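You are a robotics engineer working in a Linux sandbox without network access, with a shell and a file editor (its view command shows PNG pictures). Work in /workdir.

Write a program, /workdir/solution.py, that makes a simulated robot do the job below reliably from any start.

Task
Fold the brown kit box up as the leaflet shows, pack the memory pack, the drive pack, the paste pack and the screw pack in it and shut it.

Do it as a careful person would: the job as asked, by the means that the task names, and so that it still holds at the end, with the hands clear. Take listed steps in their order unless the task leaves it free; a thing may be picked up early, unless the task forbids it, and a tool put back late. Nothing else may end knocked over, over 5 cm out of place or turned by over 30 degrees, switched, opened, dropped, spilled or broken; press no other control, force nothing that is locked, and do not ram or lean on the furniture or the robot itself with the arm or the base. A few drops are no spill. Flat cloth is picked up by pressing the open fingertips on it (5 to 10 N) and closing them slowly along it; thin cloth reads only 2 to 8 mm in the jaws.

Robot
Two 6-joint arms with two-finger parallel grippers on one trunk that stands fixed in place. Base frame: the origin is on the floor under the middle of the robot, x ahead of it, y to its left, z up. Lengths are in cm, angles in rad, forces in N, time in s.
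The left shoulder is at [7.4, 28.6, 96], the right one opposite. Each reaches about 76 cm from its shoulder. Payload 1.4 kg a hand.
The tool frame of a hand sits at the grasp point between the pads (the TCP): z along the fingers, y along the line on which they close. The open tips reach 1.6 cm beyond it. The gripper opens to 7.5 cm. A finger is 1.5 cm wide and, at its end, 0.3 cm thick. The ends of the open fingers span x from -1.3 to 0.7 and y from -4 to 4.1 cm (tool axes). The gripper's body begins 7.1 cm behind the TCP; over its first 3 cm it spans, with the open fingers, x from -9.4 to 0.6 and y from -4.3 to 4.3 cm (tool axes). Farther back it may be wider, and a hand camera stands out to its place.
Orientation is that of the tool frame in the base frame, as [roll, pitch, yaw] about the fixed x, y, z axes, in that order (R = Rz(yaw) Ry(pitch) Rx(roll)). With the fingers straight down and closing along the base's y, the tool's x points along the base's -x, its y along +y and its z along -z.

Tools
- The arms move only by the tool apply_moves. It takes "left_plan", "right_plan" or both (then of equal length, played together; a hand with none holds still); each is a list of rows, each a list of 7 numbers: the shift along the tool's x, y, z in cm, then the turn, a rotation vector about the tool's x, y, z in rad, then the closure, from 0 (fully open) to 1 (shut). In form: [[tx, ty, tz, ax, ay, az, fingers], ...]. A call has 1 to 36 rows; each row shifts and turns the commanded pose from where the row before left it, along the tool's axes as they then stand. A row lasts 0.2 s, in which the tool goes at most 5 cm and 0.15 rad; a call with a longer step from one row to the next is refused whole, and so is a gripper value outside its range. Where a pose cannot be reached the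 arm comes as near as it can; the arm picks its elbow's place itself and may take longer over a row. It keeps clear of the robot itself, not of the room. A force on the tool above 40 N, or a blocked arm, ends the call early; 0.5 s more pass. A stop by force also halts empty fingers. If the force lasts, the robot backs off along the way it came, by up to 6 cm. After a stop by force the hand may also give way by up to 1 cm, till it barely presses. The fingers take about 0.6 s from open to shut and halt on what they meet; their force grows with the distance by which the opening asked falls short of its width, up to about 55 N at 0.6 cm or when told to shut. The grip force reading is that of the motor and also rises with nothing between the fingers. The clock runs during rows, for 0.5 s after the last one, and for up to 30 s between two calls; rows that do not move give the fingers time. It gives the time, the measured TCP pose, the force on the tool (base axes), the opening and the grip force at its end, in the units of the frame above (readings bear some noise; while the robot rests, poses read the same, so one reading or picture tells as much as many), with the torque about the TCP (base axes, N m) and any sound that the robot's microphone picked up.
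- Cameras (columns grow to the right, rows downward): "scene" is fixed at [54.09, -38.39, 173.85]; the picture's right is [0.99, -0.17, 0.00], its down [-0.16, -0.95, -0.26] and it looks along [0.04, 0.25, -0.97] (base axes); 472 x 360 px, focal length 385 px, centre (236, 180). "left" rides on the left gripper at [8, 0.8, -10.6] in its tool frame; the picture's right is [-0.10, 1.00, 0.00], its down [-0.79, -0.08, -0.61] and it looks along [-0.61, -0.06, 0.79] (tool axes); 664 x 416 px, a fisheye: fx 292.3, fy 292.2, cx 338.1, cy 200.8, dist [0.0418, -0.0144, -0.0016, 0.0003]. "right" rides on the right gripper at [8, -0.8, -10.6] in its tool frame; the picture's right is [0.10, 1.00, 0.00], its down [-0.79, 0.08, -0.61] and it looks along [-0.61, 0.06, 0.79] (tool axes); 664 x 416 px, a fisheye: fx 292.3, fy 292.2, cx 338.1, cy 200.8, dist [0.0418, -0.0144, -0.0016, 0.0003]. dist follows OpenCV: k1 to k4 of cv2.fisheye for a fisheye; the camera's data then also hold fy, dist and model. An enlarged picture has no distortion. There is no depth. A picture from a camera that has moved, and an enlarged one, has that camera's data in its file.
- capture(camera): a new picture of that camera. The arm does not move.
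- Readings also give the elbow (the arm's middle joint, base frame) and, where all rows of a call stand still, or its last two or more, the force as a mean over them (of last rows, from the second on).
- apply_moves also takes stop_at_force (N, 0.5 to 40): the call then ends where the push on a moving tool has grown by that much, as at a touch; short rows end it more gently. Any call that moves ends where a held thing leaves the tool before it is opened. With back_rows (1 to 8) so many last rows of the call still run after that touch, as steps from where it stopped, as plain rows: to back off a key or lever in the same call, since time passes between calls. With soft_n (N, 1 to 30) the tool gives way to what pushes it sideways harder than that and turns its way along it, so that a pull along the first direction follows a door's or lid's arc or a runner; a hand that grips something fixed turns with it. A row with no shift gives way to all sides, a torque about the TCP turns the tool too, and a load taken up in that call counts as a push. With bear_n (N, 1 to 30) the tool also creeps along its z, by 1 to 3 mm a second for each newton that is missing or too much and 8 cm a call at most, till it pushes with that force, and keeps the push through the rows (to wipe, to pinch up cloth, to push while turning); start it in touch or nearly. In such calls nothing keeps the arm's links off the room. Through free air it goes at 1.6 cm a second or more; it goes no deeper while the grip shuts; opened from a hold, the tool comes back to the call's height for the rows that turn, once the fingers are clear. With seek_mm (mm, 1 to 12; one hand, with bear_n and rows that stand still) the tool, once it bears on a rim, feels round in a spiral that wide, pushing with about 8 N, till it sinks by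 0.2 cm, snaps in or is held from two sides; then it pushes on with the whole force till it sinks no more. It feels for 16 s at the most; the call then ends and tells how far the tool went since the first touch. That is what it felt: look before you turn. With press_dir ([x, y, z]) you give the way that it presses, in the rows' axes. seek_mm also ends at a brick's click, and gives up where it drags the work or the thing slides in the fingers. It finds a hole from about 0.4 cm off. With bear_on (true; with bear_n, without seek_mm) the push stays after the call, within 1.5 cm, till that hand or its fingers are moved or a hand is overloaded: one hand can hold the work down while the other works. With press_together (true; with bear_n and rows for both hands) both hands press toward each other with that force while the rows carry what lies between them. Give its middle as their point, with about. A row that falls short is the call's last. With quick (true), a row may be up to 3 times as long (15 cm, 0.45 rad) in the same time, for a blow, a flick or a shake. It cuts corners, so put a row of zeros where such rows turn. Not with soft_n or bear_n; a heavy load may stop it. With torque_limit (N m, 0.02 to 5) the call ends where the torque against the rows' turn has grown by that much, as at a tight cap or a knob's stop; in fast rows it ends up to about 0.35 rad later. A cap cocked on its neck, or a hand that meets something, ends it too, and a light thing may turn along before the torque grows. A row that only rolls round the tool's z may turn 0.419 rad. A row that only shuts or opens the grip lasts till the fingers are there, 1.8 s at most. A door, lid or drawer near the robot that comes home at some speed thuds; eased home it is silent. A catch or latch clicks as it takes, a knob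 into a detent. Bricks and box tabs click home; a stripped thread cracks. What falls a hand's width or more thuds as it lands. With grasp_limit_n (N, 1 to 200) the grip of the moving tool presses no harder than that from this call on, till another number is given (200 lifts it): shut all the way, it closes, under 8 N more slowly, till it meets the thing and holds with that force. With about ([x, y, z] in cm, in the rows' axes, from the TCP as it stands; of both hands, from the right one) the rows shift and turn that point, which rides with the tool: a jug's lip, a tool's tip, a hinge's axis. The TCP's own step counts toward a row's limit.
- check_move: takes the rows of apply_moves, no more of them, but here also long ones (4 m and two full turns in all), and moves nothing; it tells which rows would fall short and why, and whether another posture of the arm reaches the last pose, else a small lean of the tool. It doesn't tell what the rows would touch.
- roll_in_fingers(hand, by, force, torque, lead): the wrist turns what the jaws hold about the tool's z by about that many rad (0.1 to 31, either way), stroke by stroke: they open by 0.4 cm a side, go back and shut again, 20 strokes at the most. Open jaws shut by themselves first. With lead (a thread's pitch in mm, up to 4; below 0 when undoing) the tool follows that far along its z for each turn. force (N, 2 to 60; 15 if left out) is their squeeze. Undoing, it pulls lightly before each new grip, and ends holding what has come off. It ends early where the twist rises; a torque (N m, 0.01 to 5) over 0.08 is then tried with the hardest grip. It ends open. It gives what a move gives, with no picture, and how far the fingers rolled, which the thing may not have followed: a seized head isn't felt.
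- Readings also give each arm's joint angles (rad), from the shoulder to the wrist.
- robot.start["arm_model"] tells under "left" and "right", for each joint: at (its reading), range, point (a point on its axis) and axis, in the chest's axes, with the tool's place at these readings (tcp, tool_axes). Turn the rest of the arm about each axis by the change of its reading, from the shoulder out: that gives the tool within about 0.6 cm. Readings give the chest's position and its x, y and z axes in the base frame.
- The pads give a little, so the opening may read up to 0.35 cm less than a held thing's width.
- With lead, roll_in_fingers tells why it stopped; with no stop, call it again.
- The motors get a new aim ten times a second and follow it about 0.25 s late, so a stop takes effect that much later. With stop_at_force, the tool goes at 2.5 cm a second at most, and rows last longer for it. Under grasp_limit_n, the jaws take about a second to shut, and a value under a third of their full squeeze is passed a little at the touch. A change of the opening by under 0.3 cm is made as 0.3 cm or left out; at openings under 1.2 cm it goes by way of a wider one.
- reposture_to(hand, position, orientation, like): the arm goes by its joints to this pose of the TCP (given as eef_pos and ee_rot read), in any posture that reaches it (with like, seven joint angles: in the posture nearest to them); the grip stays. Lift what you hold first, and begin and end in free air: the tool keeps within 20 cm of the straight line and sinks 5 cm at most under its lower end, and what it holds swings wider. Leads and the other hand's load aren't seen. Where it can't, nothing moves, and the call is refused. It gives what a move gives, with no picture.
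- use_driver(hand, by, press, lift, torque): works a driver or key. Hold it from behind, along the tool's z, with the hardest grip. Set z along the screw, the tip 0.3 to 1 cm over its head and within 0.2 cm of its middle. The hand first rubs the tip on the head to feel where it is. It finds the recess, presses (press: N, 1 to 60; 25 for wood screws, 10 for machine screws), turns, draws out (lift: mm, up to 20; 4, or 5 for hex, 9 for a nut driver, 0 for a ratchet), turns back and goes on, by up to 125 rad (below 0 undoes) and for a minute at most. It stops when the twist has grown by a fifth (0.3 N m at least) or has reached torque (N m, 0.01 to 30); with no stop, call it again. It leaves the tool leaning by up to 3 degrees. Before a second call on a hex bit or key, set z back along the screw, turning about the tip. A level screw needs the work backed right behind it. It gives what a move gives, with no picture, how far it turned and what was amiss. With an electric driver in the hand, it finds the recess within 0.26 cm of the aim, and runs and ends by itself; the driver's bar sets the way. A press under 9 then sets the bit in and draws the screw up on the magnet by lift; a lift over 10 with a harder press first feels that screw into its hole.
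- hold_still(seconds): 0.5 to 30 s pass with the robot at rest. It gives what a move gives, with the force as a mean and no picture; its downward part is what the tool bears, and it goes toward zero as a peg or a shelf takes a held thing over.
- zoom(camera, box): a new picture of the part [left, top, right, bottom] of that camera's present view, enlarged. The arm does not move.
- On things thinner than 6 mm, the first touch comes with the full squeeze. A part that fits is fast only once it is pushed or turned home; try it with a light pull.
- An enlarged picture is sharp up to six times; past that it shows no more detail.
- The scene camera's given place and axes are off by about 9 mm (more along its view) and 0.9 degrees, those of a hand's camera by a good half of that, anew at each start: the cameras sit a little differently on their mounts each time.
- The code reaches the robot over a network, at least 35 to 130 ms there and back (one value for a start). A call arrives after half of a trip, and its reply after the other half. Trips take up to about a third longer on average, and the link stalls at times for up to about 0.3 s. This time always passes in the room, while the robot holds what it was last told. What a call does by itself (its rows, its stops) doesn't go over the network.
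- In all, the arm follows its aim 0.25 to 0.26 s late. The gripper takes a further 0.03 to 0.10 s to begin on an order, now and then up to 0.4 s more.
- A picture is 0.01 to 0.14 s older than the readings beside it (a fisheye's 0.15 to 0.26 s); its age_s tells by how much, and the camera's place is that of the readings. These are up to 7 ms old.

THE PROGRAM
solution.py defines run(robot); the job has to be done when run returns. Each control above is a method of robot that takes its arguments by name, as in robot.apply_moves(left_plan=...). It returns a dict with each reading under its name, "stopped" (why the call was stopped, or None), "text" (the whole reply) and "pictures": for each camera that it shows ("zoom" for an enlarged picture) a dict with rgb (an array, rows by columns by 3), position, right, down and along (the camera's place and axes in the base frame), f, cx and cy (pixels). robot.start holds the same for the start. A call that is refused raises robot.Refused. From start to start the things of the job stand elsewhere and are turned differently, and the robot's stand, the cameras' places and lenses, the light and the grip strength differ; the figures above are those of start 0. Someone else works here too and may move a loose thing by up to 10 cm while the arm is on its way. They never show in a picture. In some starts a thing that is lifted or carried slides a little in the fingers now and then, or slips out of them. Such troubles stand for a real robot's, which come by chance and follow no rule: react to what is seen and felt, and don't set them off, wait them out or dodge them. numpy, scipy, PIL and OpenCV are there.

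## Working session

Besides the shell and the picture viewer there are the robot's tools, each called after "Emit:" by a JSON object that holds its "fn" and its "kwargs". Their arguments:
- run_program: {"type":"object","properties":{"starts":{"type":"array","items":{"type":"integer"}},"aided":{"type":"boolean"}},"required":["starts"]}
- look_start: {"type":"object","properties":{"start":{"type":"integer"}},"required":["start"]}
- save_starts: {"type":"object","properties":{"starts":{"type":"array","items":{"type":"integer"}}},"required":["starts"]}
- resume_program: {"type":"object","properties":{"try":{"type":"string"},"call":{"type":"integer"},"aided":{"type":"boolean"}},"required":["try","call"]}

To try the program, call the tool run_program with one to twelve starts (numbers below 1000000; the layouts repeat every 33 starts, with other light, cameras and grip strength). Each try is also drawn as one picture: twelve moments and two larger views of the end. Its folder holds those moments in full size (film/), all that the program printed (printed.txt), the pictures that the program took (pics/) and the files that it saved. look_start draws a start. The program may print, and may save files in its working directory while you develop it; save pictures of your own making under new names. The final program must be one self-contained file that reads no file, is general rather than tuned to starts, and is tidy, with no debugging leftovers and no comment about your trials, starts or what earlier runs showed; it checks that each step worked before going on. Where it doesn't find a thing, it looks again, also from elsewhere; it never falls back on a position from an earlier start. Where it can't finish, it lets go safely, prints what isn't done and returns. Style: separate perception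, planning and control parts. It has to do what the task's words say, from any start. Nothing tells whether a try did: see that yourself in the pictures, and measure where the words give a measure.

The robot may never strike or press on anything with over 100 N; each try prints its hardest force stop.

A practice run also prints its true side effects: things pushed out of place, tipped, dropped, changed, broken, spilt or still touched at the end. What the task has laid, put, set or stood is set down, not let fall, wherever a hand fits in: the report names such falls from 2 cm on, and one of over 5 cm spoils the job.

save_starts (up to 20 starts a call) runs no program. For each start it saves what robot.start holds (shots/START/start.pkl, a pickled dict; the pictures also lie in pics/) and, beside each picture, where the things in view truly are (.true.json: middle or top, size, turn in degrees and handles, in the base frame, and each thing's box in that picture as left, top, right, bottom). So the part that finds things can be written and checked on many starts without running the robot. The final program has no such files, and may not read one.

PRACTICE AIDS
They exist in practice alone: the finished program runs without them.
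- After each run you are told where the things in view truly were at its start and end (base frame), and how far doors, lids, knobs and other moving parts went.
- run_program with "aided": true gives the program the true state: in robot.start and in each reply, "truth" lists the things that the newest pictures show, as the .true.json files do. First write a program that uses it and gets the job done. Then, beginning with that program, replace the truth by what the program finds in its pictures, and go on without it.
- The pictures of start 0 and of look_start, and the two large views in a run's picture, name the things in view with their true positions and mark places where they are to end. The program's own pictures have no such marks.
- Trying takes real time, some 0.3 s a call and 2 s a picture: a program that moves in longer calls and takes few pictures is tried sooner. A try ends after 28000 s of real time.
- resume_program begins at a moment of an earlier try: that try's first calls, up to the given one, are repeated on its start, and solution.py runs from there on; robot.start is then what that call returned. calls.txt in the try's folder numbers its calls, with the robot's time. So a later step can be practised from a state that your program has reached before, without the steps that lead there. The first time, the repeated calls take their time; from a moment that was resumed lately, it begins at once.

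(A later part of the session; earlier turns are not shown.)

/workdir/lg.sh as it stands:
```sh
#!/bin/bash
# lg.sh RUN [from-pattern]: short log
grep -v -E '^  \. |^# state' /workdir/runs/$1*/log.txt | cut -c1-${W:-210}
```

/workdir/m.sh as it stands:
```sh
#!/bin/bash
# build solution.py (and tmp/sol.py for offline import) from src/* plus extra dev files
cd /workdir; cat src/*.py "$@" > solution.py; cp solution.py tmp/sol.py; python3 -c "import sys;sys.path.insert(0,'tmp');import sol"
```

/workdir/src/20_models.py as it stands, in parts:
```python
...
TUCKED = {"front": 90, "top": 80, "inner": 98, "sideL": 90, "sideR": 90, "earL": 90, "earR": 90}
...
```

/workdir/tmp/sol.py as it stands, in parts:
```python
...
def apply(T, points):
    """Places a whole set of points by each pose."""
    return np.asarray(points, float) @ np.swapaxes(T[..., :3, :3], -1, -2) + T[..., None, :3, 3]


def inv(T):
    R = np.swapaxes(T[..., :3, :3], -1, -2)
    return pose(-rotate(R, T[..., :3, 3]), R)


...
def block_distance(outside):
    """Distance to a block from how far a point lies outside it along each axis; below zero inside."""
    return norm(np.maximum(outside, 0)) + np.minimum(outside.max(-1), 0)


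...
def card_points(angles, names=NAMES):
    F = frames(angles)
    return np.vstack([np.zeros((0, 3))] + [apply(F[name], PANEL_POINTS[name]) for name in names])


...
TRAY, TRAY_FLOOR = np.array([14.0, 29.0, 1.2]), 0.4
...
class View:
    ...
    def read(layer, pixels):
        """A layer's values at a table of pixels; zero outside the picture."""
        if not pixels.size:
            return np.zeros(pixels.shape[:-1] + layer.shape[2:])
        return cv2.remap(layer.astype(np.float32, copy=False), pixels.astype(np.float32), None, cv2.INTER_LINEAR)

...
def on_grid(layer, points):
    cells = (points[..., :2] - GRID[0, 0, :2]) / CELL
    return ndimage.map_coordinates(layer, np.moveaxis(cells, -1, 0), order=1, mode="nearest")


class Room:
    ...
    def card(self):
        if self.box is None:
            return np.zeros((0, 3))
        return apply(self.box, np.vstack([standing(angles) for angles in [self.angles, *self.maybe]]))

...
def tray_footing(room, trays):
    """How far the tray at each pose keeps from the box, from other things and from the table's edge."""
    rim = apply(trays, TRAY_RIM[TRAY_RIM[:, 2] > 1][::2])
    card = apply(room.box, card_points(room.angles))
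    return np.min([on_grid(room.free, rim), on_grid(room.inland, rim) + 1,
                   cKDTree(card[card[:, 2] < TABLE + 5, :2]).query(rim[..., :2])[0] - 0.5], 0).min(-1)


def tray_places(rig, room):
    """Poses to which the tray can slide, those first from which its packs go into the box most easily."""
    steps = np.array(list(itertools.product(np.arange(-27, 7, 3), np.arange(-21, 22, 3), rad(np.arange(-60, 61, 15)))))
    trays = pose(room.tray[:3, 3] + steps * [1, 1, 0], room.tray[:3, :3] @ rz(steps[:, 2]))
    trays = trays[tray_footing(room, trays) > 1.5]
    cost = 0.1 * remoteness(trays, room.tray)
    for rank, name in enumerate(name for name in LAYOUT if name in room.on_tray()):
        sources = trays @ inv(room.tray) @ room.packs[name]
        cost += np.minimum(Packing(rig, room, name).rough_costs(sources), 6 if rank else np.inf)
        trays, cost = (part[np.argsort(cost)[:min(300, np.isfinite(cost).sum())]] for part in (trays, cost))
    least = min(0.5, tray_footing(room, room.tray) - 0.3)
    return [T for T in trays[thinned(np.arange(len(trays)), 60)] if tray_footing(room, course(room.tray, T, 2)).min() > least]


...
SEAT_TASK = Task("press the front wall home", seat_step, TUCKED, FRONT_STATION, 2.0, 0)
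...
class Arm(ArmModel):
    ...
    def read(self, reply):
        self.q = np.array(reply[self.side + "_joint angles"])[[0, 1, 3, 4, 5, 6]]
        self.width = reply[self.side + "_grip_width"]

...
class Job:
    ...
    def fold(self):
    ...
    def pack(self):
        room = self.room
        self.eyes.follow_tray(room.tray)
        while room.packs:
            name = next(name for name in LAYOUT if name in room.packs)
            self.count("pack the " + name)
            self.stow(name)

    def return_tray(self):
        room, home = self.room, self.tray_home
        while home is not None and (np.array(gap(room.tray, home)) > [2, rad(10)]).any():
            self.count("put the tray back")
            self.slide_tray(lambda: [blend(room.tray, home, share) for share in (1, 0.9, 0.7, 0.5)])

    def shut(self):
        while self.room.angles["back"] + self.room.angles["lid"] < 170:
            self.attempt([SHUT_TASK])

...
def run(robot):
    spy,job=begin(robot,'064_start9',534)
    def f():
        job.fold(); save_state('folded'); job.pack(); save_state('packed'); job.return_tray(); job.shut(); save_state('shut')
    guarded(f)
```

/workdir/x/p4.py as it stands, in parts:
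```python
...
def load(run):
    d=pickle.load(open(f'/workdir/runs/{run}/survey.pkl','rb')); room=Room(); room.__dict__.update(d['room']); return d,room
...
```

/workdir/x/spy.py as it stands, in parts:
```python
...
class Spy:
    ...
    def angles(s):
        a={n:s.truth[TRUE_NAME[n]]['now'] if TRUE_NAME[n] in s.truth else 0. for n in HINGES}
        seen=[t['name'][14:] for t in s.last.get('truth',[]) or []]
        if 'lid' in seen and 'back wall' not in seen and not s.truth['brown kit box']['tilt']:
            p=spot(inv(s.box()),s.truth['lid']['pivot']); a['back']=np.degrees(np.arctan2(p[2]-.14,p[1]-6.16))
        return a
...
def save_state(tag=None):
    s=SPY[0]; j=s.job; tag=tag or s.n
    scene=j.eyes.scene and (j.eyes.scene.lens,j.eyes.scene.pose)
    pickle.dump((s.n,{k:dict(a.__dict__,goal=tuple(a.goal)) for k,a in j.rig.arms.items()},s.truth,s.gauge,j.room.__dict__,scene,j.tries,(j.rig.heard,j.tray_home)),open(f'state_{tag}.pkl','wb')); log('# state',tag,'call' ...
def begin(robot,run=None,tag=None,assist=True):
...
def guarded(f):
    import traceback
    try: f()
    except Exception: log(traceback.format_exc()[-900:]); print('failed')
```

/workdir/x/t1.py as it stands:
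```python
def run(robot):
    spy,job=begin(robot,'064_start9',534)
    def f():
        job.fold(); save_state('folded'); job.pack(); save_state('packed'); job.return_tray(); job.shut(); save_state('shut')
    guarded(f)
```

```bash
cd /workdir; cat src/30_perception.py
```

```text
# ======================================================================== perception: pictures

def opened(mask, size):
    return cv2.morphologyEx(mask.astype(np.uint8), cv2.MORPH_OPEN, np.ones((size, size), np.uint8))


class View:
    """A picture, the kinds of surface in it, and where its camera stood."""

    def __init__(self, picture, arm=None):
        self.lens, self.arm = picture, arm
        axes = np.column_stack([picture[name] for name in ("right", "down", "along")])
        self.pose = pose(picture["position"], turn(turn_vec(axes)))
        if arm:
            self.q, self.mount = arm.rest, inv(forward(arm.side, arm.q)) @ self.pose
            self.pose = self.placed(arm.errors)
        logs = np.log(cv2.GaussianBlur(picture["rgb"].astype(np.float32), (0, 0), 0.7) + 6)
        self.warm, self.tint, bright = (logs @ np.float32(mix) for mix in ([1, 0, -1], [-1, 2, -1], [1 / 3] * 3))
        plain = (np.abs(self.tint - 0.15) < 0.3) & (bright > 3)
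        blue = self.warm[plain & (self.warm < -0.25)]
        self.table_warm = np.median(blue) if len(blue) > 500 else -0.58
        warm = self.warm - np.clip(0.6 * (self.table_warm + 0.58), -0.1, 0.1)
        self.table, self.card = plain & (warm < -0.2), plain & (warm > 0.29)
        self.known = 1 - cv2.dilate(opened(~(self.table | self.card), 6), np.ones((5, 5), np.uint8))
        self.brown = np.clip(warm / 0.4, -1, 1)
        dx, dy = (cv2.Sobel(bright, -1, *order) / 8 for order in ((1, 0), (0, 1)))
        self.contrast = cv2.GaussianBlur(np.dstack([dx * dx, 2 * dx * dy, dy * dy]), (0, 0), 1.3)

    def placed(self, errors):
        """The hand camera's pose, given its arm's errors."""
        return self.arm.pose_at(self.q, errors) @ self.mount @ pose(errors[9:12], turn(errors[12:15]))

    @property
    def eye(self):
        return self.pose[:3, 3]

    def project(self, points):
        d, lens = (points - self.eye) @ self.pose[:3, :3], self.lens
        across = np.maximum(norm(d[..., :2]), 1e-9)
        angle = np.arctan2(across, d[..., 2])
        spread = angle * np.polyval([*lens["dist"][::-1], 1], angle ** 2) if "dist" in lens else np.tan(np.minimum(angle, 1.5))
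        return d[..., :2] * (spread / across)[..., None] * [lens["f"], lens.get("fy", lens["f"])] + [lens["cx"] - 0.5, lens["cy"] - 0.5]

    @staticmethod
    def read(layer, pixels):
        """A layer's values at a table of pixels; zero outside the picture."""
        if not pixels.size:
            return np.zeros(pixels.shape[:-1] + layer.shape[2:])
        return cv2.remap(layer.astype(np.float32, copy=False), pixels.astype(np.float32), None, cv2.INTER_LINEAR)

    def at(self, layer, points):
        return self.read(layer, self.project(points))


# ======================================================================== perception: the box

def blank_raster():
    """Which panel, counted from one, covers each square millimetre of the flat blank."""
    raster = np.zeros((600, 600), np.uint8)
    for number, name in enumerate(NAMES, 1):
        cv2.fillPoly(raster, [np.int32((PANELS[name].outline[:, ::-1] + 30) * 160 - 8)], number, shift=4)
    return raster


def panel_at(flat):
    cell = np.clip((flat[..., :2] + 30) * 10, 0, 599).astype(int)
    return RASTER[cell[..., 0], cell[..., 1]].astype(int) - 1


def blank_edges():
    """Points along the panels' outlines, with the way out of the panel, its number, and whether the card is cut there."""
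    rows = []
    for number, name in enumerate(NAMES):
        outline = PANELS[name].outline
        for a, b in zip(outline, np.roll(outline, -1, 0)):
            out = unit(b - a)[::-1] * [1, -1]
            out *= -1 if inside(outline, (a + b) / 2 + 0.02 * out) else 1
            count = int(norm(b - a) / 0.7)
            rows += [[*(a + (b - a) * (k + 0.5) / count), 0, *out, 0, number] for k in range(count)]
    rows = np.array(rows)
    points, outs, numbers = rows[:, :3], rows[:, 3:6], rows[:, 6].astype(int)
    parents = np.array([NAMES.index(PANELS[name].parent or name) for name in NAMES])
    beyond = panel_at(points + 0.25 * outs)
    return points, outs, numbers, (beyond < 0) | ((parents[beyond] != numbers) & (parents[numbers] != beyond))


RASTER = blank_raster()
EDGE_POINTS, EDGE_OUTS, EDGE_PANELS, EDGE_CUT = blank_edges()
Edges = namedtuple("Edges", "panel flat point pixel normal rim")
Edges.__doc__ = "Points of the card's edges that a view should show; rim tells which have the table behind them."
Sighting = namedtuple("Sighting", "box angles")


def panel_poses(sighting):
    return sighting.box @ np.array(list(frames(sighting.angles).values()))


def card_depth(poses, eye, points):
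    """How far beyond each point the sight line through it first meets card."""
    back = inv(poses)
    start, ends = spot(back, eye)[:, None], apply(back, points)
    share = start[..., 2] / np.where(ends[..., 2] == start[..., 2], 1e-9, start[..., 2] - ends[..., 2])
    met = (share > 0) & (panel_at(start + share[..., None] * (ends - start)) == np.arange(len(poses))[:, None])
    return np.where(met, share - 1, np.inf).min(0) * norm(points - eye)


def visible_edges(view, poses):
    T = poses[EDGE_PANELS]
    middle, out, face = spot(T, EDGE_POINTS), rotate(T, EDGE_OUTS), T[:, :3, 2]
    sight = unit(view.eye - middle)
    along, cut_seen = np.cross(face, out), (out * sight).sum(1)
    aside = unit(np.cross(along, sight))
    aside *= np.sign((aside * out).sum(1))[:, None]
    behind = card_depth(poses, view.eye, middle + 0.4 * aside)
    rim = np.isinf(behind)
    keep = (card_depth(poses, view.eye, middle - 0.1 * aside) > -0.5) & (rim | EDGE_CUT & (behind > 0.7))
    keep &= norm(np.cross(along, sight)) > 0.4
    flat = EDGE_POINTS + np.outer(CARD / 2 * np.sign((face * aside).sum(1)) * (rim | (cut_seen < 0.1)), UP)
    point = spot(T[keep], flat[keep])
    pixel = view.project(point)
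    normal = unit(view.project(point + 0.1 * along[keep]) - pixel)[:, ::-1] * [1, -1]
    normal *= np.sign((normal * (view.project(point + 0.1 * aside[keep]) - pixel)).sum(1))[:, None]
    return Edges(EDGE_PANELS[keep], flat[keep], point, pixel, normal, rim[keep])


def edge_response(view, edges, reach):
    """How much the picture looks like each edge at each pixel across it, and where it can tell."""
    pixels = edges.pixel[:, None] + np.arange(-reach - 3, reach + 4)[:, None] * edges.normal[:, None]
    brown, (x, y) = view.read(view.brown, pixels), edges.normal.T
    contrast = np.sqrt(np.abs(view.read(view.contrast, pixels[:, 3:-3]) @ np.c_[x * x, x * y, y * y][..., None]))[..., 0]
    step = (brown[:, 1:-5] + brown[:, 2:-4] - brown[:, 4:-2] - brown[:, 5:-1]) / 3.4
    line = 1.3 * contrast / (contrast + 0.04) - 0.15 + np.minimum(brown[:, 6:], 0)
    known = view.read(view.known, pixels[:, 3:-3]) > 0.9
    return np.where(edges.rim[:, None], step, line) + np.minimum(brown[:, :-6], 0), known


def panel_scores(views, sighting):
    """For each panel, how well its edges lie on those in the pictures, and how many of their points show."""
    poses, totals = panel_poses(sighting), np.zeros((2, len(NAMES)))
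    for view in views:
        edges = visible_edges(view, poses)
        response, known = edge_response(view, edges, 2)
        for total, weights in zip(totals, (known[:, 2] * (response.max(1) - 0.4), known[:, 2])):
            total += np.bincount(edges.panel, weights, len(NAMES))
    return totals


def agreement(views, sighting):
    score, count = panel_scores(views, sighting).sum(1)
    return score / (count + 20)


def pivot(view):
    return spot(view.arm.pose_at(view.q), [0, 0, TIP]) if view.arm else view.eye


FIXED = 1e-6


def loose_folds(angles):
    """The creases whose angles have to be measured: not those that are locked, nor the back wall's while it is fresh."""
    locked = TUCKED if angles["top"] == TUCKED["top"] else ()
    return [name for name in HINGES if name not in locked and (name != "back" or angles[name])]


def fit(views, guess, reaches, box_spread, angle_spread, view_spread):
    """Draws the model's edges onto those in the pictures, searching ever fewer pixels across them.

    The box's pose, its loose folds and each camera's pose may stray by their spreads. Gives the fitted
    sighting, and for each view its camera's shift and turn with how firmly these are fixed.
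    """
    loose = loose_folds(guess.angles)
    spread = np.r_[box_spread * np.array([1, 1, 0.05]), [angle_spread if name in loose else FIXED for name in HINGES],
                   np.tile(np.repeat(view_spread, 3), len(views))]
    own, x, moved = 3 + len(HINGES), np.zeros(len(spread)), [copy.copy(view) for view in views]
    pivots = [pivot(view) for view in views]

    def sighting(x):
        return Sighting(guess.box @ pose([x[0], x[1], 0], rz(x[2])),
                        {name: guess.angles[name] + change * (name in loose) for name, change in zip(HINGES, x[3:own])})

    for reach in reaches:
        poses, rows, misses, weights = panel_poses(sighting(x)), [], [], []
        slopes = np.array([(panel_poses(sighting(x + step)) - poses) / 1e-4 if free else 0 * poses
                           for step, free in zip(1e-4 * np.eye(len(x))[:own], spread > 1e-5)])
        for n, view in enumerate(moved):
            twist = x[own + 6 * n:own + 6 * n + 6]
            view.pose = pose(pivots[n] + twist[:3], turn(twist[3:])) @ pose(-pivots[n]) @ views[n].pose
            edges = visible_edges(view, poses)
            response, known = edge_response(view, edges, reach + 1)
            best = 1 + np.where(known, response - 0.15 * np.linspace(-1, 1, 2 * reach + 3) ** 2, -1)[:, 1:-1].argmax(1)
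            before, peak, after = (response[np.arange(len(best)), best + k] for k in (-1, 0, 1))
            misses.append(best - reach - 1 + np.clip((after - before) / np.maximum(4 * peak - 2 * before - 2 * after, 1e-3), -0.5, 0.5))
            weights.append(known[np.arange(len(best)), best] * np.clip(3 * (peak - 0.35), 0, 1) * np.where(edges.rim, 1, 0.6))
            pull = np.stack([((view.project(edges.point + d) - edges.pixel) * edges.normal).sum(1) for d in np.eye(3) / 100], 1) * 100
            row = np.zeros((len(pull), len(x)))
            row[:, :own] = (spot(slopes[:, edges.panel], edges.flat) * pull).sum(-1).T
            row[:, own + 6 * n:own + 6 * n + 6] = -np.c_[pull, np.cross(edges.point - pivots[n], pull)]
            rows.append(row)
        rows, misses, weights, step = np.vstack(rows) * spread, np.concatenate(misses), np.concatenate(weights) / 4, 0 * x
        for scale in np.geomspace(max(reach, 3), 1 + reach / 8, 5):
            weighted = rows.T * weights / (1 + ((misses - rows @ step) / scale) ** 2) ** 2
            firmness = weighted @ rows
            step = np.linalg.solve(firmness + np.eye(len(x)), weighted @ misses - x / spread)
        x = x + step * spread
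    firmness = firmness / np.outer(spread, spread)
    return sighting(x), [(view.pose, firmness[k:k + 6, k:k + 6]) for view, k in zip(moved, range(own, len(x), 6))]


CELL = 0.5
GRID = np.stack(np.meshgrid(np.arange(0, 100, CELL), np.arange(-70, 80, CELL), [TABLE], indexing="ij"), -1)[:, :, 0]


def on_table(eye, points):
    return eye + (points - eye) * ((eye[2] - TABLE) / (eye[2] - points[..., 2]))[..., None]


def locate(views, guess, yaws, within):
    """The pose at which the card's outline, folded as guessed, best covers the brown in the pictures."""
    plans = [view.at((view.card * 1.0 - view.table - 0.3 * (1 - view.known)), GRID[::2, ::2]) for view in views]
    plans, corner = [np.pad(plan, 30) for plan in plans], GRID[0, 0]
    far = norm(GRID[::2, ::2] - guess.box[:3, 3]) > within
    best = (-np.inf, None)
    for yaw in yaws:
        poses, cover = panel_poses(guess._replace(box=guess.box @ pose(R=rz(yaw)))), 0
        for view, plan in zip(views, plans):
            shape = np.zeros((61, 61), np.float32)
            for T, name in zip(poses, NAMES):
                outline = on_table(view.eye, apply(T, np.pad(PANELS[name].outline, ((0, 0), (0, 1))))) - guess.box[:3, 3]
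                cv2.fillPoly(shape, [np.int32((outline[:, 1::-1] + 30) * 16)], 1, shift=4)
            cover = cover + cv2.matchTemplate(plan, shape, cv2.TM_CCORR)
        cell = np.unravel_index(np.where(far, -np.inf, cover).argmax(), cover.shape)
        if cover[cell] > best[0]:
            best = (cover[cell], pose(corner + [*cell, 0], guess.box[:3, :3] @ rz(yaw)))
    return guess._replace(box=best[1])


def scan(views, sighting, name):
    """The sighting with this crease at the angle that suits the pictures best."""
    angles = np.arange(0.1, 112, 1.5) if name in ("back", "lid", "front") else np.arange(-32 * (name in EARS), 112, 4) + 0.1
    options = [sighting._replace(angles={**sighting.angles, name: a}) for a in (sighting.angles[name], *angles)]
    scores = np.array([panel_scores(views, option)[0].sum() for option in options])
    scores[0] += 2
    return options[scores.argmax()]


CALIBRATED = (0.1, 0.004)


def refine(views, guess):
    """Fits the box from a guess, and seeks the angle of each panel that does not show where it should."""
    found = fit(views, guess, (22, 14, 8, 5), 2, 2, CALIBRATED)[0]
    for name in loose_folds(guess.angles):
        score, count = panel_scores(views, found)[:, [NAMES.index(member) for member in family(name)]]
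        if score[0] < 0.2 * count[0] + 1 and score.sum() < 0.3 * count.sum() + 1:
            found = fit(views, scan(views, found, name), (5,), 0.5, 2, CALIBRATED)[0]
    return fit(views, found, (6, 4, 3), 0.5, 3, CALIBRATED)[0]


def track(views, guesses):
    """The sighting that suits the pictures best, and how well; a box that is far from its guessed place is sought."""
    def best(options):
        return max(((agreement(views, found), found) for found in options), key=lambda option: option[0])

    rough = best(fit(views, guess, (22, 14, 8, 5), 2, 5, CALIBRATED)[0] for guess in guesses)
    if rough[0] < 0.22:
        sought = [locate(views, locate(views, guess, rad(np.arange(-60, 61, 6)), 20), rad(np.arange(-6, 7, 2)), 5)
                  for guess in guesses]
        rough = best([rough[1]] + [fit(views, guess, (22, 14, 8, 5), 2, 5, CALIBRATED)[0] for guess in sought])
    return best([refine(views, rough[1])])


# ======================================================================== perception: the arms' errors

ERROR_SPREAD = np.r_[0.012, 0.018, 0.012, [0.04] * 3, 1.2, 0.5, 0.4, [0.4] * 3, [0.007] * 3]


def resect(view, box, spread):
    """Where the camera stood as seen from the flat blank, with a matrix that weighs a shift and turn from there."""
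    guess = Sighting(box, FLAT)
    own = copy.copy(view)
    if spread[0] > 0.5:
        own.pose = box @ inv(locate([view], guess, rad(np.arange(-9, 10, 3)), 8).box) @ view.pose
    (camera, firmness), = fit([own], guess, (24, 16, 10, 6, 4, 3), FIXED, FIXED, spread)[1]
    own.pose = camera
    if agreement([own], guess) < 0.25:
        return None
    doubt = np.linalg.inv(firmness + 1e-3 * np.eye(6)) + np.diag(np.repeat([0.07, 0.003], 3) ** 2)
    return inv(box) @ camera, np.linalg.cholesky(np.linalg.inv(doubt)).T


def adjust(fixes, arms, box):
    """Sets the arms' errors so that the cameras stand where they were found from the blank; gives the blank's pose."""
    def unpack(x):
        return box @ pose([x[0], x[1], 0], rz(x[2])), dict(zip(SIDES, x[3:].reshape(2, -1) * ERROR_SPREAD))

    def misses(x):
        blank, errors = unpack(x)
        rows = [x[:3] / 5, x[3:]]
        for view, camera, weights in fixes:
            D = view.placed(errors[view.arm.side]) @ inv(blank @ camera)
            rows.append(weights @ np.r_[spot(D, tips[view]) - tips[view], turn_vec(D[:3, :3])])
        return np.concatenate(rows)

    tips = {view: pivot(view) for view, _, _ in fixes}
    start = np.concatenate([np.zeros(3)] + [arms[side].errors / ERROR_SPREAD for side in SIDES])
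    blank, errors = unpack(least_squares(misses, start, loss="soft_l1", f_scale=2, max_nfev=12).x)
    for side in SIDES:
        arms[side].errors = errors[side]
    for view, _, _ in fixes:
        view.pose = view.placed(view.arm.errors)
    return blank


# ======================================================================== perception: the packs and the table

def pack_colour(view, name):
    warm, tint = view.warm, view.tint
    if name == "drive":
        label = (warm > 0.6) & (tint > 0.3)
        return (warm < view.table_warm - 0.27) & (np.abs(tint) < 0.5) | label
    return {"memory": (tint < -0.45) & (warm > 0.45), "paste": (tint > 0.6) & (np.abs(warm) < 0.55),
            "screw": (tint > 0.55) & (warm > 0.75)}[name]


BEARINGS = np.c_[np.cos(rad(np.arange(0, 360, 10))), np.sin(rad(np.arange(0, 360, 10)))]


def pack_candidates(view, name, around, within):
    """Poses at which a block of the pack's size has the outline of a patch of its colour, each with its misfit."""
    size, step = PACKS[name], 0.12
    axis = np.arange(-within - 6, within + 6, step)
    plane = np.stack(np.meshgrid(axis, axis, [0], indexing="ij"), -1)[:, :, 0] + around
    mask = np.uint8(view.at(pack_colour(view, name), plane) > 0.5)
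    mask = opened(cv2.morphologyEx(opened(mask, 2), cv2.MORPH_CLOSE, np.ones((7, 7), np.uint8)), 3)
    found = []
    for contour in cv2.findContours(mask, cv2.RETR_EXTERNAL, cv2.CHAIN_APPROX_SIMPLE)[0]:
        hull = cv2.convexHull(contour)
        if 0.6 < cv2.contourArea(hull) * step ** 2 / (size[0] * size[1]) < 2.6:
            corners = plane[hull[:, 0, 1], hull[:, 0, 0], :2]
            sight = view.eye - [*corners.mean(0), around[2]]
            reach = (corners @ BEARINGS.T).max(0) + step / 2 - size[2] / 2 * np.abs(BEARINGS @ sight[:2]) / sight[2]
            yaws = rad(np.arange(0, 180, 0.5))
            left = reach - np.abs(BEARINGS @ rz(yaws)[:, :2, :2]) @ size[:2] / 2
            centres = 2 * left @ BEARINGS / len(BEARINGS)
            left -= centres @ BEARINGS.T
            misfit = np.sqrt((left ** 2).mean(1) - 0.6 * left.mean(1) ** 2)
            best = misfit.argmin()
            if norm(centres[best] - around[:2]) < within:
                found.append((misfit[best], pose([*centres[best], around[2]], rz(yaws[best]))))
    return found


def find_pack(views, name, guess, within):
    """The pack's pose as most views show it, or None. Near and steep views count the more."""
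    found = [(T, unit(view.eye - T[:3, 3])[2] / (misfit + 0.003 * norm(view.eye - T[:3, 3])) ** 2)
             for view in views for misfit, T in pack_candidates(view, name, guess[:3, 3], within) if misfit < 0.36]
    if not found:
        return None
    poses, weights = (np.array(part) for part in zip(*found))
    near = norm(poses[:, None, :3, 3] - poses[:, :3, 3]) < 1.5
    weights = weights * near[(near @ weights).argmax()]
    yaw = np.angle(weights @ np.exp(2j * (heading(poses) - heading(guess)))) / 2
    return pose(weights @ poses[:, :3, 3] / weights.sum(), rz(heading(guess) + yaw))


def tray_under(packs):
    """The tray's pose from the packs that lie on it in a row."""
    ranks = [list(PACKS).index(name) - 1.5 for name in packs]
    along, middle = np.polyfit(ranks, [T[:2, 3] for T in packs.values()], 1)
    return pose([*middle, TABLE], rz(np.arctan2(along[1], along[0]) - np.pi / 2))


def find_tray(views, guess):
    """The pose near the guess at which the tray's outline best parts tray from table, or None."""
    step, reach = 0.25, 33
    axis = np.arange(-reach, reach + step, step)
    plane = apply(guess, np.stack(np.meshgrid(axis, axis, [TRAY[2] / 2], indexing="ij"), -1)[:, :, 0])
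    plans = [view.at(1.0 - 2 * (view.table | view.card), plane) for view in views]
    plan = sum(plans) / np.maximum(sum(np.abs(plans)), 1)
    near, best = np.abs(axis) <= 18.5, (0.55, None)
    for yaw in rad(np.arange(-45, 45.1, 1.5)):
        flat = np.stack(np.meshgrid(axis[near], axis[near], indexing="ij"), -1) @ rz(yaw)[:2, :2]
        depth = (TRAY[:2] / 2 - np.abs(flat)).min(-1)
        shape = np.sign(depth) * (np.abs(depth) < 1.5)
        match = cv2.matchTemplate(np.float32(plan), np.float32(shape / np.abs(shape).sum()), cv2.TM_CCORR)
        cell = np.array(np.unravel_index(match.argmax(), match.shape))
        if match.max() > best[0]:
            best = (match.max(), guess @ pose([*(cell - (len(match) - 1) / 2) * step, 0], rz(yaw)))
    return best[1]


def convex_cells(cells):
    mask = np.zeros(GRID.shape[:2], np.uint8)
    return cv2.fillConvexPoly(mask, cv2.convexHull(np.int32(cells[:, ::-1])), 1) > 0


def map_table(views, box, tray):
    """Which cells of the grid the table covers, which of them are bare, and points on what stands about.

    What lies beyond the table as seen from the robot counts as standing there, up to where a camera saw past it.
    """
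    def seen_bare(points):
        bare = np.zeros(points.shape[:-1], bool)
        for view in views:
            ground = on_table(view.eye, points)
            steep = (points[..., 2] < view.eye[2] - 3) & (unit(view.eye - ground)[..., 2] > 0.4)
            bare |= steep & (view.at(opened(view.table, 3), ground) > 0.9)
        return bare

    blank = ndimage.binary_dilation(panel_at(apply(inv(box), GRID)) >= 0, iterations=2)
    on_tray = block_distance(np.abs(apply(inv(tray), GRID)[..., :2]) - TRAY[:2] / 2) < 1.5
    bare = ndimage.binary_opening(seen_bare(GRID) | blank, iterations=2)
    parts = ndimage.label(bare)[0]
    bare = parts == np.bincount(parts[blank & bare]).argmax()
    cells, robot = np.argwhere(bare | on_tray), -GRID[0, 0, :2] / CELL
    table = convex_cells(np.argwhere(bare))
    beyond = convex_cells(np.vstack([cells, robot + 4 * (cells - robot)])) & (GRID[..., 0] > BODY_FRONT)
    taken = ndimage.binary_opening(beyond & ~bare & ~on_tray, iterations=3)
    points = GRID[::4, ::4, None] + np.outer(np.arange(1, 30, 2), UP)
    solid = taken[::4, ::4, None] & (np.cumsum(seen_bare(points.reshape(-1, 15, 3)), 1) == 0).reshape(points.shape[:-1])
    return table, taken, points[solid & ~ndimage.binary_erosion(solid, border_value=1)]
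```

```bash
cd /workdir; python3 - <<'E'
import re
p='src/48_packing.py'; s=open(p).read()
old=s[s.index('    card = apply(room.box, card_points(room.angles))\n    return np.min([on_grid(room.free, rim)'):s.index('def tray_places')]
new='''    card = apply(inv(trays) @ room.box, card_points(room.angles)[::3])
    return np.min([on_grid(room.free, rim).min(-1), on_grid(room.inland, rim).min(-1) + 1,
                   block_distance(np.abs(card[..., :2]) - TRAY[:2] / 2).min(-1) - 0.5], 0)


'''
s=s.replace(old,new); open(p,'w').write(s)
E
sed -i "s/'064_start9',534/'064_start9',533/" x/t1.py; ./m.sh x/spy.py x/t1.py; python3 - <<'E'
import pickle,sys
sys.path.insert(0,'/workdir/tmp')
import sol
d=pickle.load(open('/workdir/runs/064_start9/state_533.pkl','rb'))
print({k:round(float(v)) for k,v in d[4]['angles'].items()}, d[6], d[7])
E
cd x; PACK=1 OPENBLAS_NUM_THREADS=1 timeout 500 python3 mock.py 9 29 16 7
```

```text
{'front': 89, 'top': 80, 'inner': 98, 'back': 2, 'lid': 21, 'flap': 3, 'sideL': 90, 'earL': 84, 'heelL': 87, 'wingL': 94, 'sideR': 92, 'earR': 90, 'heelR': 85, 'wingR': 1} Counter({'fold lid to 66': 2, 'fold front to 88': 2, 'lift the lid': 1, 'fold sideL to 88': 1, 'fold sideR to 88': 1, 'fold sideL to 149': 1, 'fold sideR to 149': 1, 'fold heelL': 1, 'fold earR': 1, 'fold earL': 1, 'fold heelR': 1, 'fold sideL to 97': 1, 'tuck the inner wall in': 1, 'press the front wall home': 1, 'fold wingL to 166': 1}) click, click
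 9 t 99 T0 M0 NP0 NT0 cpu 14  screw right 0.2 61.3,-8.8,-46.4 -> 61.3,-14.8,13.6  paste right 2.5  drive right 1.5  memory right 2.0 61.3,-14.8,13.6 -> 61.3,-8.8,-46.4
29 t 144 T0 M1 NP0 NT0 cpu 25  screw right 0.3 63.0,-10.3,-62.1 -> 54.0,-13.3,-47.1  paste right 1.3 54.0,-13.3,-47.1 -> 54.0,-13.3,-47.1  drive left 3.0  memory right 1.6 54.0,-13.3,-47.1 -> 63.0,-10.3,-62.1
16 t 101 T0 M0 NP0 NT0 cpu 14 72.5,-1.8,-16.8 -> 60.5,-13.8,43.2  screw right 2.2  paste right 2.7  drive right 1.2  memory right 1.7 60.5,-13.8,43.2 -> 72.5,-1.8,-16.8
 7 t 107 T0 M0 NP0 NT0 cpu 13  screw right 1.9 69.6,-9.7,-132.1 -> 54.6,-18.7,-132.1  paste right 1.2  drive right 1.4  memory right 1.4 54.6,-18.7,-132.1 -> 69.6,-9.7,-132.1
```

```bash
cd /workdir; cat > x/t1.py <<'E'
def run(robot):
    spy,job=begin(robot,'064_start9',533)
    job.room.angles.update(TUCKED,back=0.0); job.tries[SEAT_TASK.title]=2
    def f():
        job.fold(); save_state('folded'); job.pack(); save_state('packed'); job.return_tray(); job.shut(); save_state('shut')
    guarded(f)
E
./m.sh x/spy.py x/t1.py
```

```text
(no output)
```

Emit:
{"fn": "resume_program", "kwargs": {"try": "064_start9", "call": 533, "aided": true}}

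```text
start 9: the program ran to its end; ended at 1463 s after 290 calls; force stops 0; side effects: kit tray was pushed out of place; picture: runs/065_start9/film.png
truly, at the start (base frame, cm): brown kit box middle [45.8, 12.2, 74.1], turned -29.0 degrees; memory pack middle [63.8, -6.5, 75.2], turned -46.0 degrees; brown kit box inside top [45.9, 12.3, 74.3], turned -29.0 degrees; drive pack middle [68.8, -1.6, 75.2], turned -46.0 degrees; paste pack middle [58.7, -11.3, 75.3], turned -46.0 degrees; screw pack middle [53.8, -15.9, 75.3], turned -46.0 degrees; brown kit box left front ear middle [31.5, 10.2, 74.1], turned to -0.0 degrees (shut 90.0, open 0.0); brown kit box left side middle [35.8, 17.8, 74.1], turned to 0.0 degrees (shut 90.0, open 0.0); brown kit box front wall middle [41.7, 4.7, 74.1], turned to -0.0 degrees (shut 90.0, open 0.0); brown kit box wall top middle [40.3, 2.3, 74.1], turned to -0.0 degrees (shut 90.0, open 0.0); brown kit box inner wall middle [39.0, -0.1, 74.1], turned to -0.0 degrees (shut 90.0, open 0.0); brown kit box left back ear middle [39.9, 25.2, 74.1], turned to 0.0 degrees (shut 90.0, open 0.0); brown kit box back wall middle [50.0, 19.7, 74.1], turned to -0.0 degrees (shut 90.0, open 0.0); brown kit box right front ear middle [51.7, -1.1, 74.1], turned to -0.0 degrees (shut 90.0, open 0.0); brown kit box left lid wing middle [45.0, 32.0, 74.1], turned to 0.0 degrees (shut 90.0, open 0.0); brown kit box right side middle [55.9, 6.5, 74.1], turned to 0.0 degrees (shut 90.0, open 0.0)
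truly, at the end (base frame, cm): brown kit box middle [40.5, 4.1, 74.1], turned -42.0 degrees; memory pack middle [59.9, -11.2, 75.2], turned 13.0 degrees; brown kit box inside top [40.6, 4.2, 74.3], turned -42.0 degrees; drive pack middle [41.1, 7.4, 75.1], turned -42.0 degrees; paste pack middle [44.8, -0.4, 75.2], turned -132.0 degrees; screw pack middle [41.1, 0.7, 75.2], turned 48.0 degrees; brown kit box lid flap middle [51.5, 16.3, 86.9], turned to 73.4 degrees (shut 90.0, open 0.0); brown kit box left lid wing middle [42.7, 19.3, 82.3], turned to 92.8 degrees (shut 90.0, open 0.0); brown kit box lid middle [49.8, 14.4, 81.0], turned to 19.3 degrees (shut 90.0, open 0.0); brown kit box left back ear middle [39.7, 12.8, 76.5], turned to 87.8 degrees (shut 90.0, open 0.0); brown kit box wall top middle [36.5, -0.2, 79.0], turned to 81.0 degrees (shut 90.0, open 0.0); brown kit box right lid wing middle [55.5, 7.7, 82.3], turned to 89.2 degrees (shut 90.0, open 0.0); brown kit box left side middle [33.7, 10.3, 76.6], turned to 90.2 degrees (shut 90.0, open 0.0); brown kit box back wall middle [46.0, 10.2, 75.4], turned to 30.8 degrees (shut 90.0, open 0.0); brown kit box front wall middle [36.3, -0.5, 76.6], turned to 89.5 degrees (shut 90.0, open 0.0); brown kit box inner wall middle [36.8, 0.1, 76.7], turned to 98.0 degrees (shut 90.0, open 0.0)
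truly, parts that move: brown kit box left front ear turns from 90 (shut) to 0 (open) degrees: -0 at the start, -27 to 154.2 on the way, 89.6 at the end; brown kit box left side turns from 90 (shut) to 0 (open) degrees: 0 at the start, 0 to 145.9 on the way, 90.2 at the end; brown kit box front wall turns from 90 (shut) to 0 (open) degrees: -0 at the start, -0 to 90.8 on the way, 89.5 at the end; brown kit box wall top turns from 90 (shut) to 0 (open) degrees: -0 at the start, -0 to 97.6 on the way, 81 at the end; brown kit box inner wall turns from 90 (shut) to 0 (open) degrees: -0 at the start, -0 to 99.8 on the way, 98 at the end; brown kit box left back ear turns from 90 (shut) to 0 (open) degrees: 0 at the start, -27 to 150.8 on the way, 87.8 at the end; brown kit box back wall turns from 90 (shut) to 0 (open) degrees: -0 at the start, -2 to 65.1 on the way, 30.8 at the end; brown kit box right front ear turns from 90 (shut) to 0 (open) degrees: -0 at the start, -60.6 to 143.9 on the way, 89.6 at the end
failed
```

```bash
cd /workdir; W=200 ./lg.sh 065
```

```text
TASK fold wingR to 166 right cost 1.9 z -0.7,0.4,-0.6 hold -0.0,19.0,-9.9 t=956 real=1
  JUMP 563 apply_moves ['right_plan'] [32.5, 9.4, 74.7] -70.0 -> [33.9, 9.9, 74.2] -76.0
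 look566 0.47 d 0.1,-0.1,-0.3 [33.9,9.9,-76] front=90 top=81 inner=98 lid=18 sideL=89 earL=90 heelL=88 wingL=93 sideR=92 earR=90 heelR=85 wingR=89 | ERR 
move 32.0,8.0,-14.0 via 32.0,8.0,-14.0 pinch {'l': [9.0, 3.0]}
  JUMP 573 apply_moves ['left_plan'] [33.9, 10.1, 74.3] -77.0 -> [32.6, 8.4, 74.3] -14.0
 look580 0.43 d -0.2,-0.0,-0.5 [32.6,8.4,-14] front=90 top=81 inner=98 lid=19 sideL=89 earL=90 heelL=88 wingL=93 sideR=91 earR=90 heelR=85 wingR=89 | ERR 
TASK fold flap to 112 left cost 3.0 z -0.0,-0.6,-0.8 hold 0.0,16.0,-16.1 t=1048 real=111
  !! 1069.6 ['stopped in row 12 (right hand): the arm was blocked (hand on something outside); the commanded pose is now the measured one']
  !! 1099.8 ['left hand out of reach, approached as far as the arm can: row 20 (row 20: the arm would meet the other arm; short by 0.8 cm and 
  REFUSED reposture_to it found no way there; nothing moved
  REFUSED reposture_to it found no way there; nothing moved
  !! 1101.3 ['left hand out of reach, approached as far as the arm can: row 1 (row 1: the arm would meet the other arm; short by 0.3 cm and 0.
  REFUSED reposture_to it found no way there; nothing moved
  !! 1102.1 ['left hand out of reach, approached as far as the arm can: row 1 (row 1: the arm would meet the other arm; short by 0.4 cm and 0.
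  REFUSED reposture_to it found no way there; nothing moved
 look618 0.45 d -0.1,-0.2,0.5 [32.8,5.6,-12] front=90 top=81 inner=98 lid=18 flap=25 sideL=89 earL=90 heelL=88 wingL=93 sideR=91 earR=90 heelR=85 wingR=89 | ERR flap-10 wingR+4
  ASSIST ['flap']
TASK fold flap to 112 left cost 2.1 z -0.0,-0.6,-0.8 hold -0.0,16.0,-12.4 t=1113 real=192
  !! 1158.3 ['stopped in row 25 (left hand): the arm was blocked (arm near the other arm); the commanded pose is now the measured one']
  !! 1160.7 ['left hand out of reach, approached as far as the arm can: row 1 (row 1: the arm would meet the other arm; short by 0.3 cm and 0.
  !! 1162.2 ['left hand out of reach, approached as far as the arm can: row 1 (row 1: the arm would meet the other arm; short by 0.5 cm and 0.
 look653 0.47 d -0.1,-0.1,-0.4 [32.7,5.8,-12] front=90 top=81 inner=98 lid=18 flap=73 sideL=89 earL=90 heelL=88 wingL=93 sideR=91 earR=90 heelR=85 wingR=89 | ERR 
move 40.0,4.0,-42.0 via 40.0,4.0,-42.0 pinch {'r': [9.0, -3.0]}
  JUMP 660 apply_moves ['right_plan'] [32.4, 5.9, 74.3] -13.0 -> [40.8, 4.1, 74.3] -42.0
 look667 0.45 d 0.0,-0.2,0.2 [40.8,4.1,-42] front=90 top=81 inner=98 lid=18 flap=73 sideL=89 earL=90 heelL=88 wingL=93 sideR=91 earR=90 heelR=85 wingR=89 | ERR wingR+3
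TASK crease the back wall left cost 1.1 z -0.0,0.4,-0.9 None t=1199 real=305
  JUMP 677 apply_moves ['left_plan'] [40.5, 4.2, 74.2] -42.0 -> [42.9, 6.7, 79.8] -43.0
  JUMP 679 apply_moves ['left_plan'] [43.0, 6.8, 79.8] -42.0 -> [40.5, 4.1, 74.2] -42.0
 look686 0.43 d 0.0,-0.0,0.1 [40.5,4.1,-42] front=90 top=81 inner=98 back=31 lid=19 flap=73 sideL=90 earL=90 heelL=88 wingL=93 sideR=91 earR=90 heelR=86 wingR=89 | ERR wingR+5
 tray692 60.4,-8.9,-45.8 ([61.2, -8.9, 74.6], -46.0) s 0.2,0.3,0.0,-0.8 | p 0.1,0.3,0.0,0.1 | m 0.1,0.2,0.0,-0.6 | d -0.2,0.1,0.0,-0.1
CARRY screw right 0.2 ('0.1,0.0,-0.1', '0.1,0.0,-1.0') t=1253 real=382
  near696 screw seen-true - true-guess - seen-guess - tilt 0
 tray702 60.4,-8.9,-45.8 ([61.2, -8.9, 74.6], -46.0) s 0.1,0.3,0.0,-0.4 | p 0.1,0.2,0.0,-0.4 | m 0.0,0.2,0.0,-0.9 | d -0.2,0.1,0.0,0.4
CARRY screw right 0.2 ('0.1,0.0,-0.1', '0.1,0.0,-1.0') t=1269 real=398
  near706 screw seen-true - true-guess - seen-guess - tilt 0
  picked 3.32 m -0.2,-0.2,-0.3 f 0.2,-0.1,0.7 [40.5,4.1,-42] back=31
  held712 screw seen-true 0.5,-0.2,-0.3,-2.6 true-guess 0.3,0.3,0.4,-0.4 seen-guess 0.8,0.2,0.0,-3.0 tilt 1
  set 3.32 m 0.0,-0.4,-0.3 f -0.1,-0.2,-0.8 [40.5,4.1,-42] back=31
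  laid728 screw seen-true 0.3,-0.2,-0.0,-1.6 true-guess -0.0,0.1,0.0,-0.1 seen-guess 0.3,-0.0,0.0,-1.6 tilt 0
CARRY paste right 2.2 ('-2.1,0.0,-0.2', '-0.1,0.1,-1.0') t=1312 real=446
  near732 paste seen-true -0.1,0.4,0.0,-0.1 true-guess - seen-guess - tilt 0
  picked 2.76 m -0.0,0.1,0.3 f 0.2,0.3,-0.7 [40.5,4.1,-42] back=31
  held738 paste seen-true -0.8,0.0,-0.4,0.4 true-guess 0.5,-0.3,0.4,0.1 seen-guess -0.3,-0.2,0.0,0.5 tilt 0
  set 2.76 m 0.0,-0.2,-0.5 f -0.1,0.0,-0.8 [40.5,4.1,-42] back=31
  laid747 paste seen-true -0.6,0.0,-0.0,-0.6 true-guess 0.7,-0.2,0.0,-0.1 seen-guess 0.0,-0.2,0.0,-0.7 tilt 0
TRAY 60.4,-8.9,-45.8 -> 60.4,-14.9,14.2 {'r': ([-7.0, -7.0], '0.1,0.1,-1.0')}
 tray762 60.1,-14.7,14.2 ([60.8, -14.5, 74.6], 14.0) m 0.4,-0.1,0.0,-0.2 | d 0.4,-0.1,0.0,-0.9
CARRY drive right 1.5 ('0.2,0.0,-0.2', '0.4,0.1,-0.9') t=1372 real=518
  near766 drive seen-true - true-guess - seen-guess - tilt 0
 tray773 60.1,-14.7,14.2 ([60.8, -14.5, 74.6], 14.0) m 0.4,-0.1,0.0,-0.3 | d 0.4,-0.1,0.0,-1.0
CARRY drive right 1.5 ('0.2,0.0,-0.2', '0.4,0.1,-0.9') t=1393 real=538
  near777 drive seen-true - true-guess - seen-guess - tilt 0
  picked 3.98 m -0.2,-0.1,-0.4 f 0.1,-0.3,0.9 [40.5,4.1,-42] back=31
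  held786 drive seen-true - true-guess -0.4,-0.1,-0.0,0.9 seen-guess - tilt 1
  set 3.98 m -0.2,0.0,0.0 f 0.2,0.1,-2.3 [40.5,4.1,-42] back=31
Traceback (most recent call last):
  File "solution.py", line 2680, in guarded
    try: f()
         ~^^
  File "solution.py", line 2686, in f
    job.fold(); save_state('folded'); job.pack(); save_state('packed'); job.return_tray(); job.shut(); save_state('shut')
                                      ~~~~~~~~^^
  File "solution.py", line 2550, in pack
    self.stow(name)
    ~~~~~~~~~^^^^^^
  File "solution.py", line 2674, in stow2
    save_state(); stow(name)
                  ~~~~^^^^^^
  File "solution.py", line 2540, in stow
    eyes.follow_pack(name, guess, eyes.capture(side))
    ~~~~~~~~~~~~~~~~^^^^^^^^^^^^^^^^^^^^^^^^^^^^^^^^^
  File "solution.py", line 2398, in follow_pack
    raise Stuck(f"the {name} pack was lost from sight")
<run_path>.Stuck: the drive pack was lost from sight
```

View /workdir/runs/065_start9/film.png

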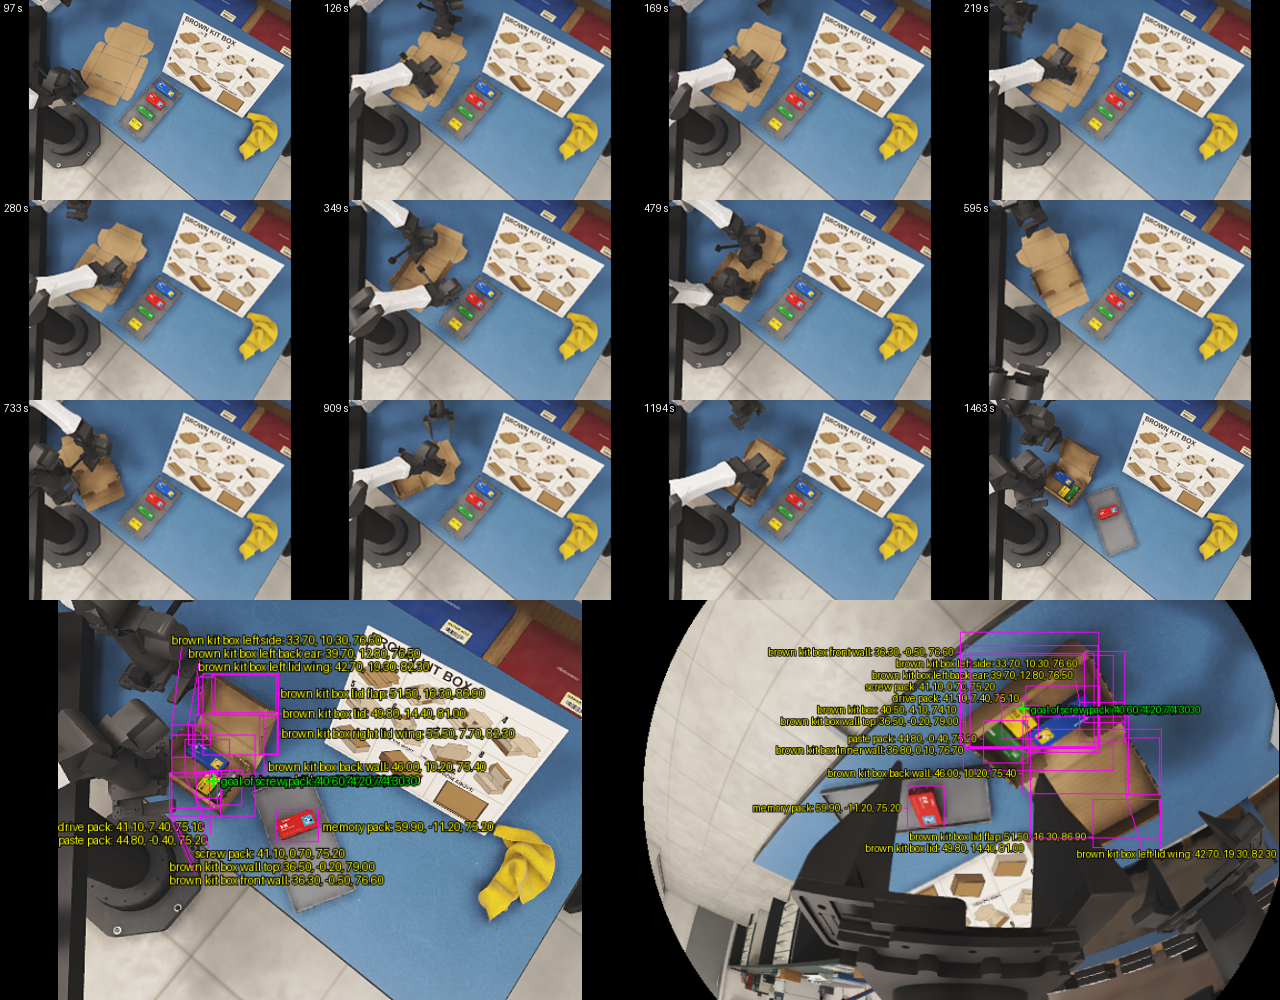

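```bash
cd /workdir/runs/065_start9; ls pics | wc -l; ls pics | grep png | tail -42 | tr '\n' ' '; grep -n -E "capture|zoom" calls.txt | tail -42 | cut -c1-60 | tr '\n' ';'; cat ../../sheet.py
```

```text
116
736_left.png 750_left.png 751_right.png 755_left.png 756_right.png 757_zoom.png 762_right.png 766_left.png 767_right.png 768_zoom.png 772_right.png 778_right.png 787_right.png 792_left.png 793_right.png 794_zoom.png 798_right.png 805_right.png 814_right.png 817_right.png 827_left.png 828_right.png 829_zoom.png 833_right.png 838_left.png 839_right.png 840_zoom.png 845_right.png 854_right.png 861_right.png 866_left.png 867_right.png 868_zoom.png 872_left.png 873_right.png 874_zoom.png 879_left.png 880_right.png 881_zoom.png 885_left.png 886_right.png 887_zoom.png 671:671 1211.9 s capture;685:685 1243.1 s capture;686:686 1243.2 s capture;690:690 1253.5 s capture;691:691 1253.6 s capture;692:692 1253.7 s zoom;696:696 1262.4 s capture;700:700 1268.8 s capture;701:701 1268.8 s capture;702:702 1268.9 s zoom;706:706 1277.7 s capture;712:712 1289.1 s capture;721:721 1300.2 s capture;726:726 1311.5 s capture;727:727 1311.6 s capture;728:728 1311.7 s zoom;732:732 1325.0 s capture;738:738 1335.6 s capture;747:747 1346.8 s capture;750:750 1353.6 s capture;760:760 1372.5 s capture;761:761 1372.6 s capture;762:762 1372.7 s zoom;766:766 1381.8 s capture;771:771 1393.0 s capture;772:772 1393.1 s capture;773:773 1393.2 s zoom;777:777 1403.6 s capture;786:786 1416.0 s capture;793:793 1425.6 s capture;798:798 1437.0 s capture;799:799 1437.1 s capture;800:800 1437.2 s zoom;804:804 1443.2 s capture;805:805 1443.3 s capture;806:806 1443.4 s zoom;811:811 1454.1 s capture;812:812 1454.2 s capture;813:813 1454.2 s zoom;817:817 1462.4 s capture;818:818 1462.5 s capture;819:819 1462.6 s zoom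;import sys
from PIL import Image,ImageDraw
def sheet(files,out,cols=3,w=None):
    ims=[Image.open(f).convert('RGB') for f in files]
    if w: ims=[i.resize((w,int(i.height*w/i.width)),Image.LANCZOS) for i in ims]
    W=max(i.width for i in ims);H=max(i.height for i in ims)
    rows=(len(ims)+cols-1)//cols
    s=Image.new('RGB',(W*min(cols,len(ims)),H*rows))
    for k,(i,f) in enumerate(zip(ims,files)):
        ImageDraw.Draw(i).text((3,3),f.split('/')[-1][:-4],fill=(255,0,0),font_size=14)
        s.paste(i,((k%cols)*W,(k//cols)*H))
    s.save(out)
if __name__=='__main__':
    sheet(sys.argv[3:],'/workdir/tmp/s.png',int(sys.argv[1]),int(sys.argv[2]))
```

```bash
cd /workdir/runs/065_start9/pics; python3 ../../../sheet.py 3 480 762_right.png 778_right.png 798_right.png 805_right.png 833_right.png 854_right.png 861_right.png 866_left.png 868_zoom.png
```

```text
(no output)
```

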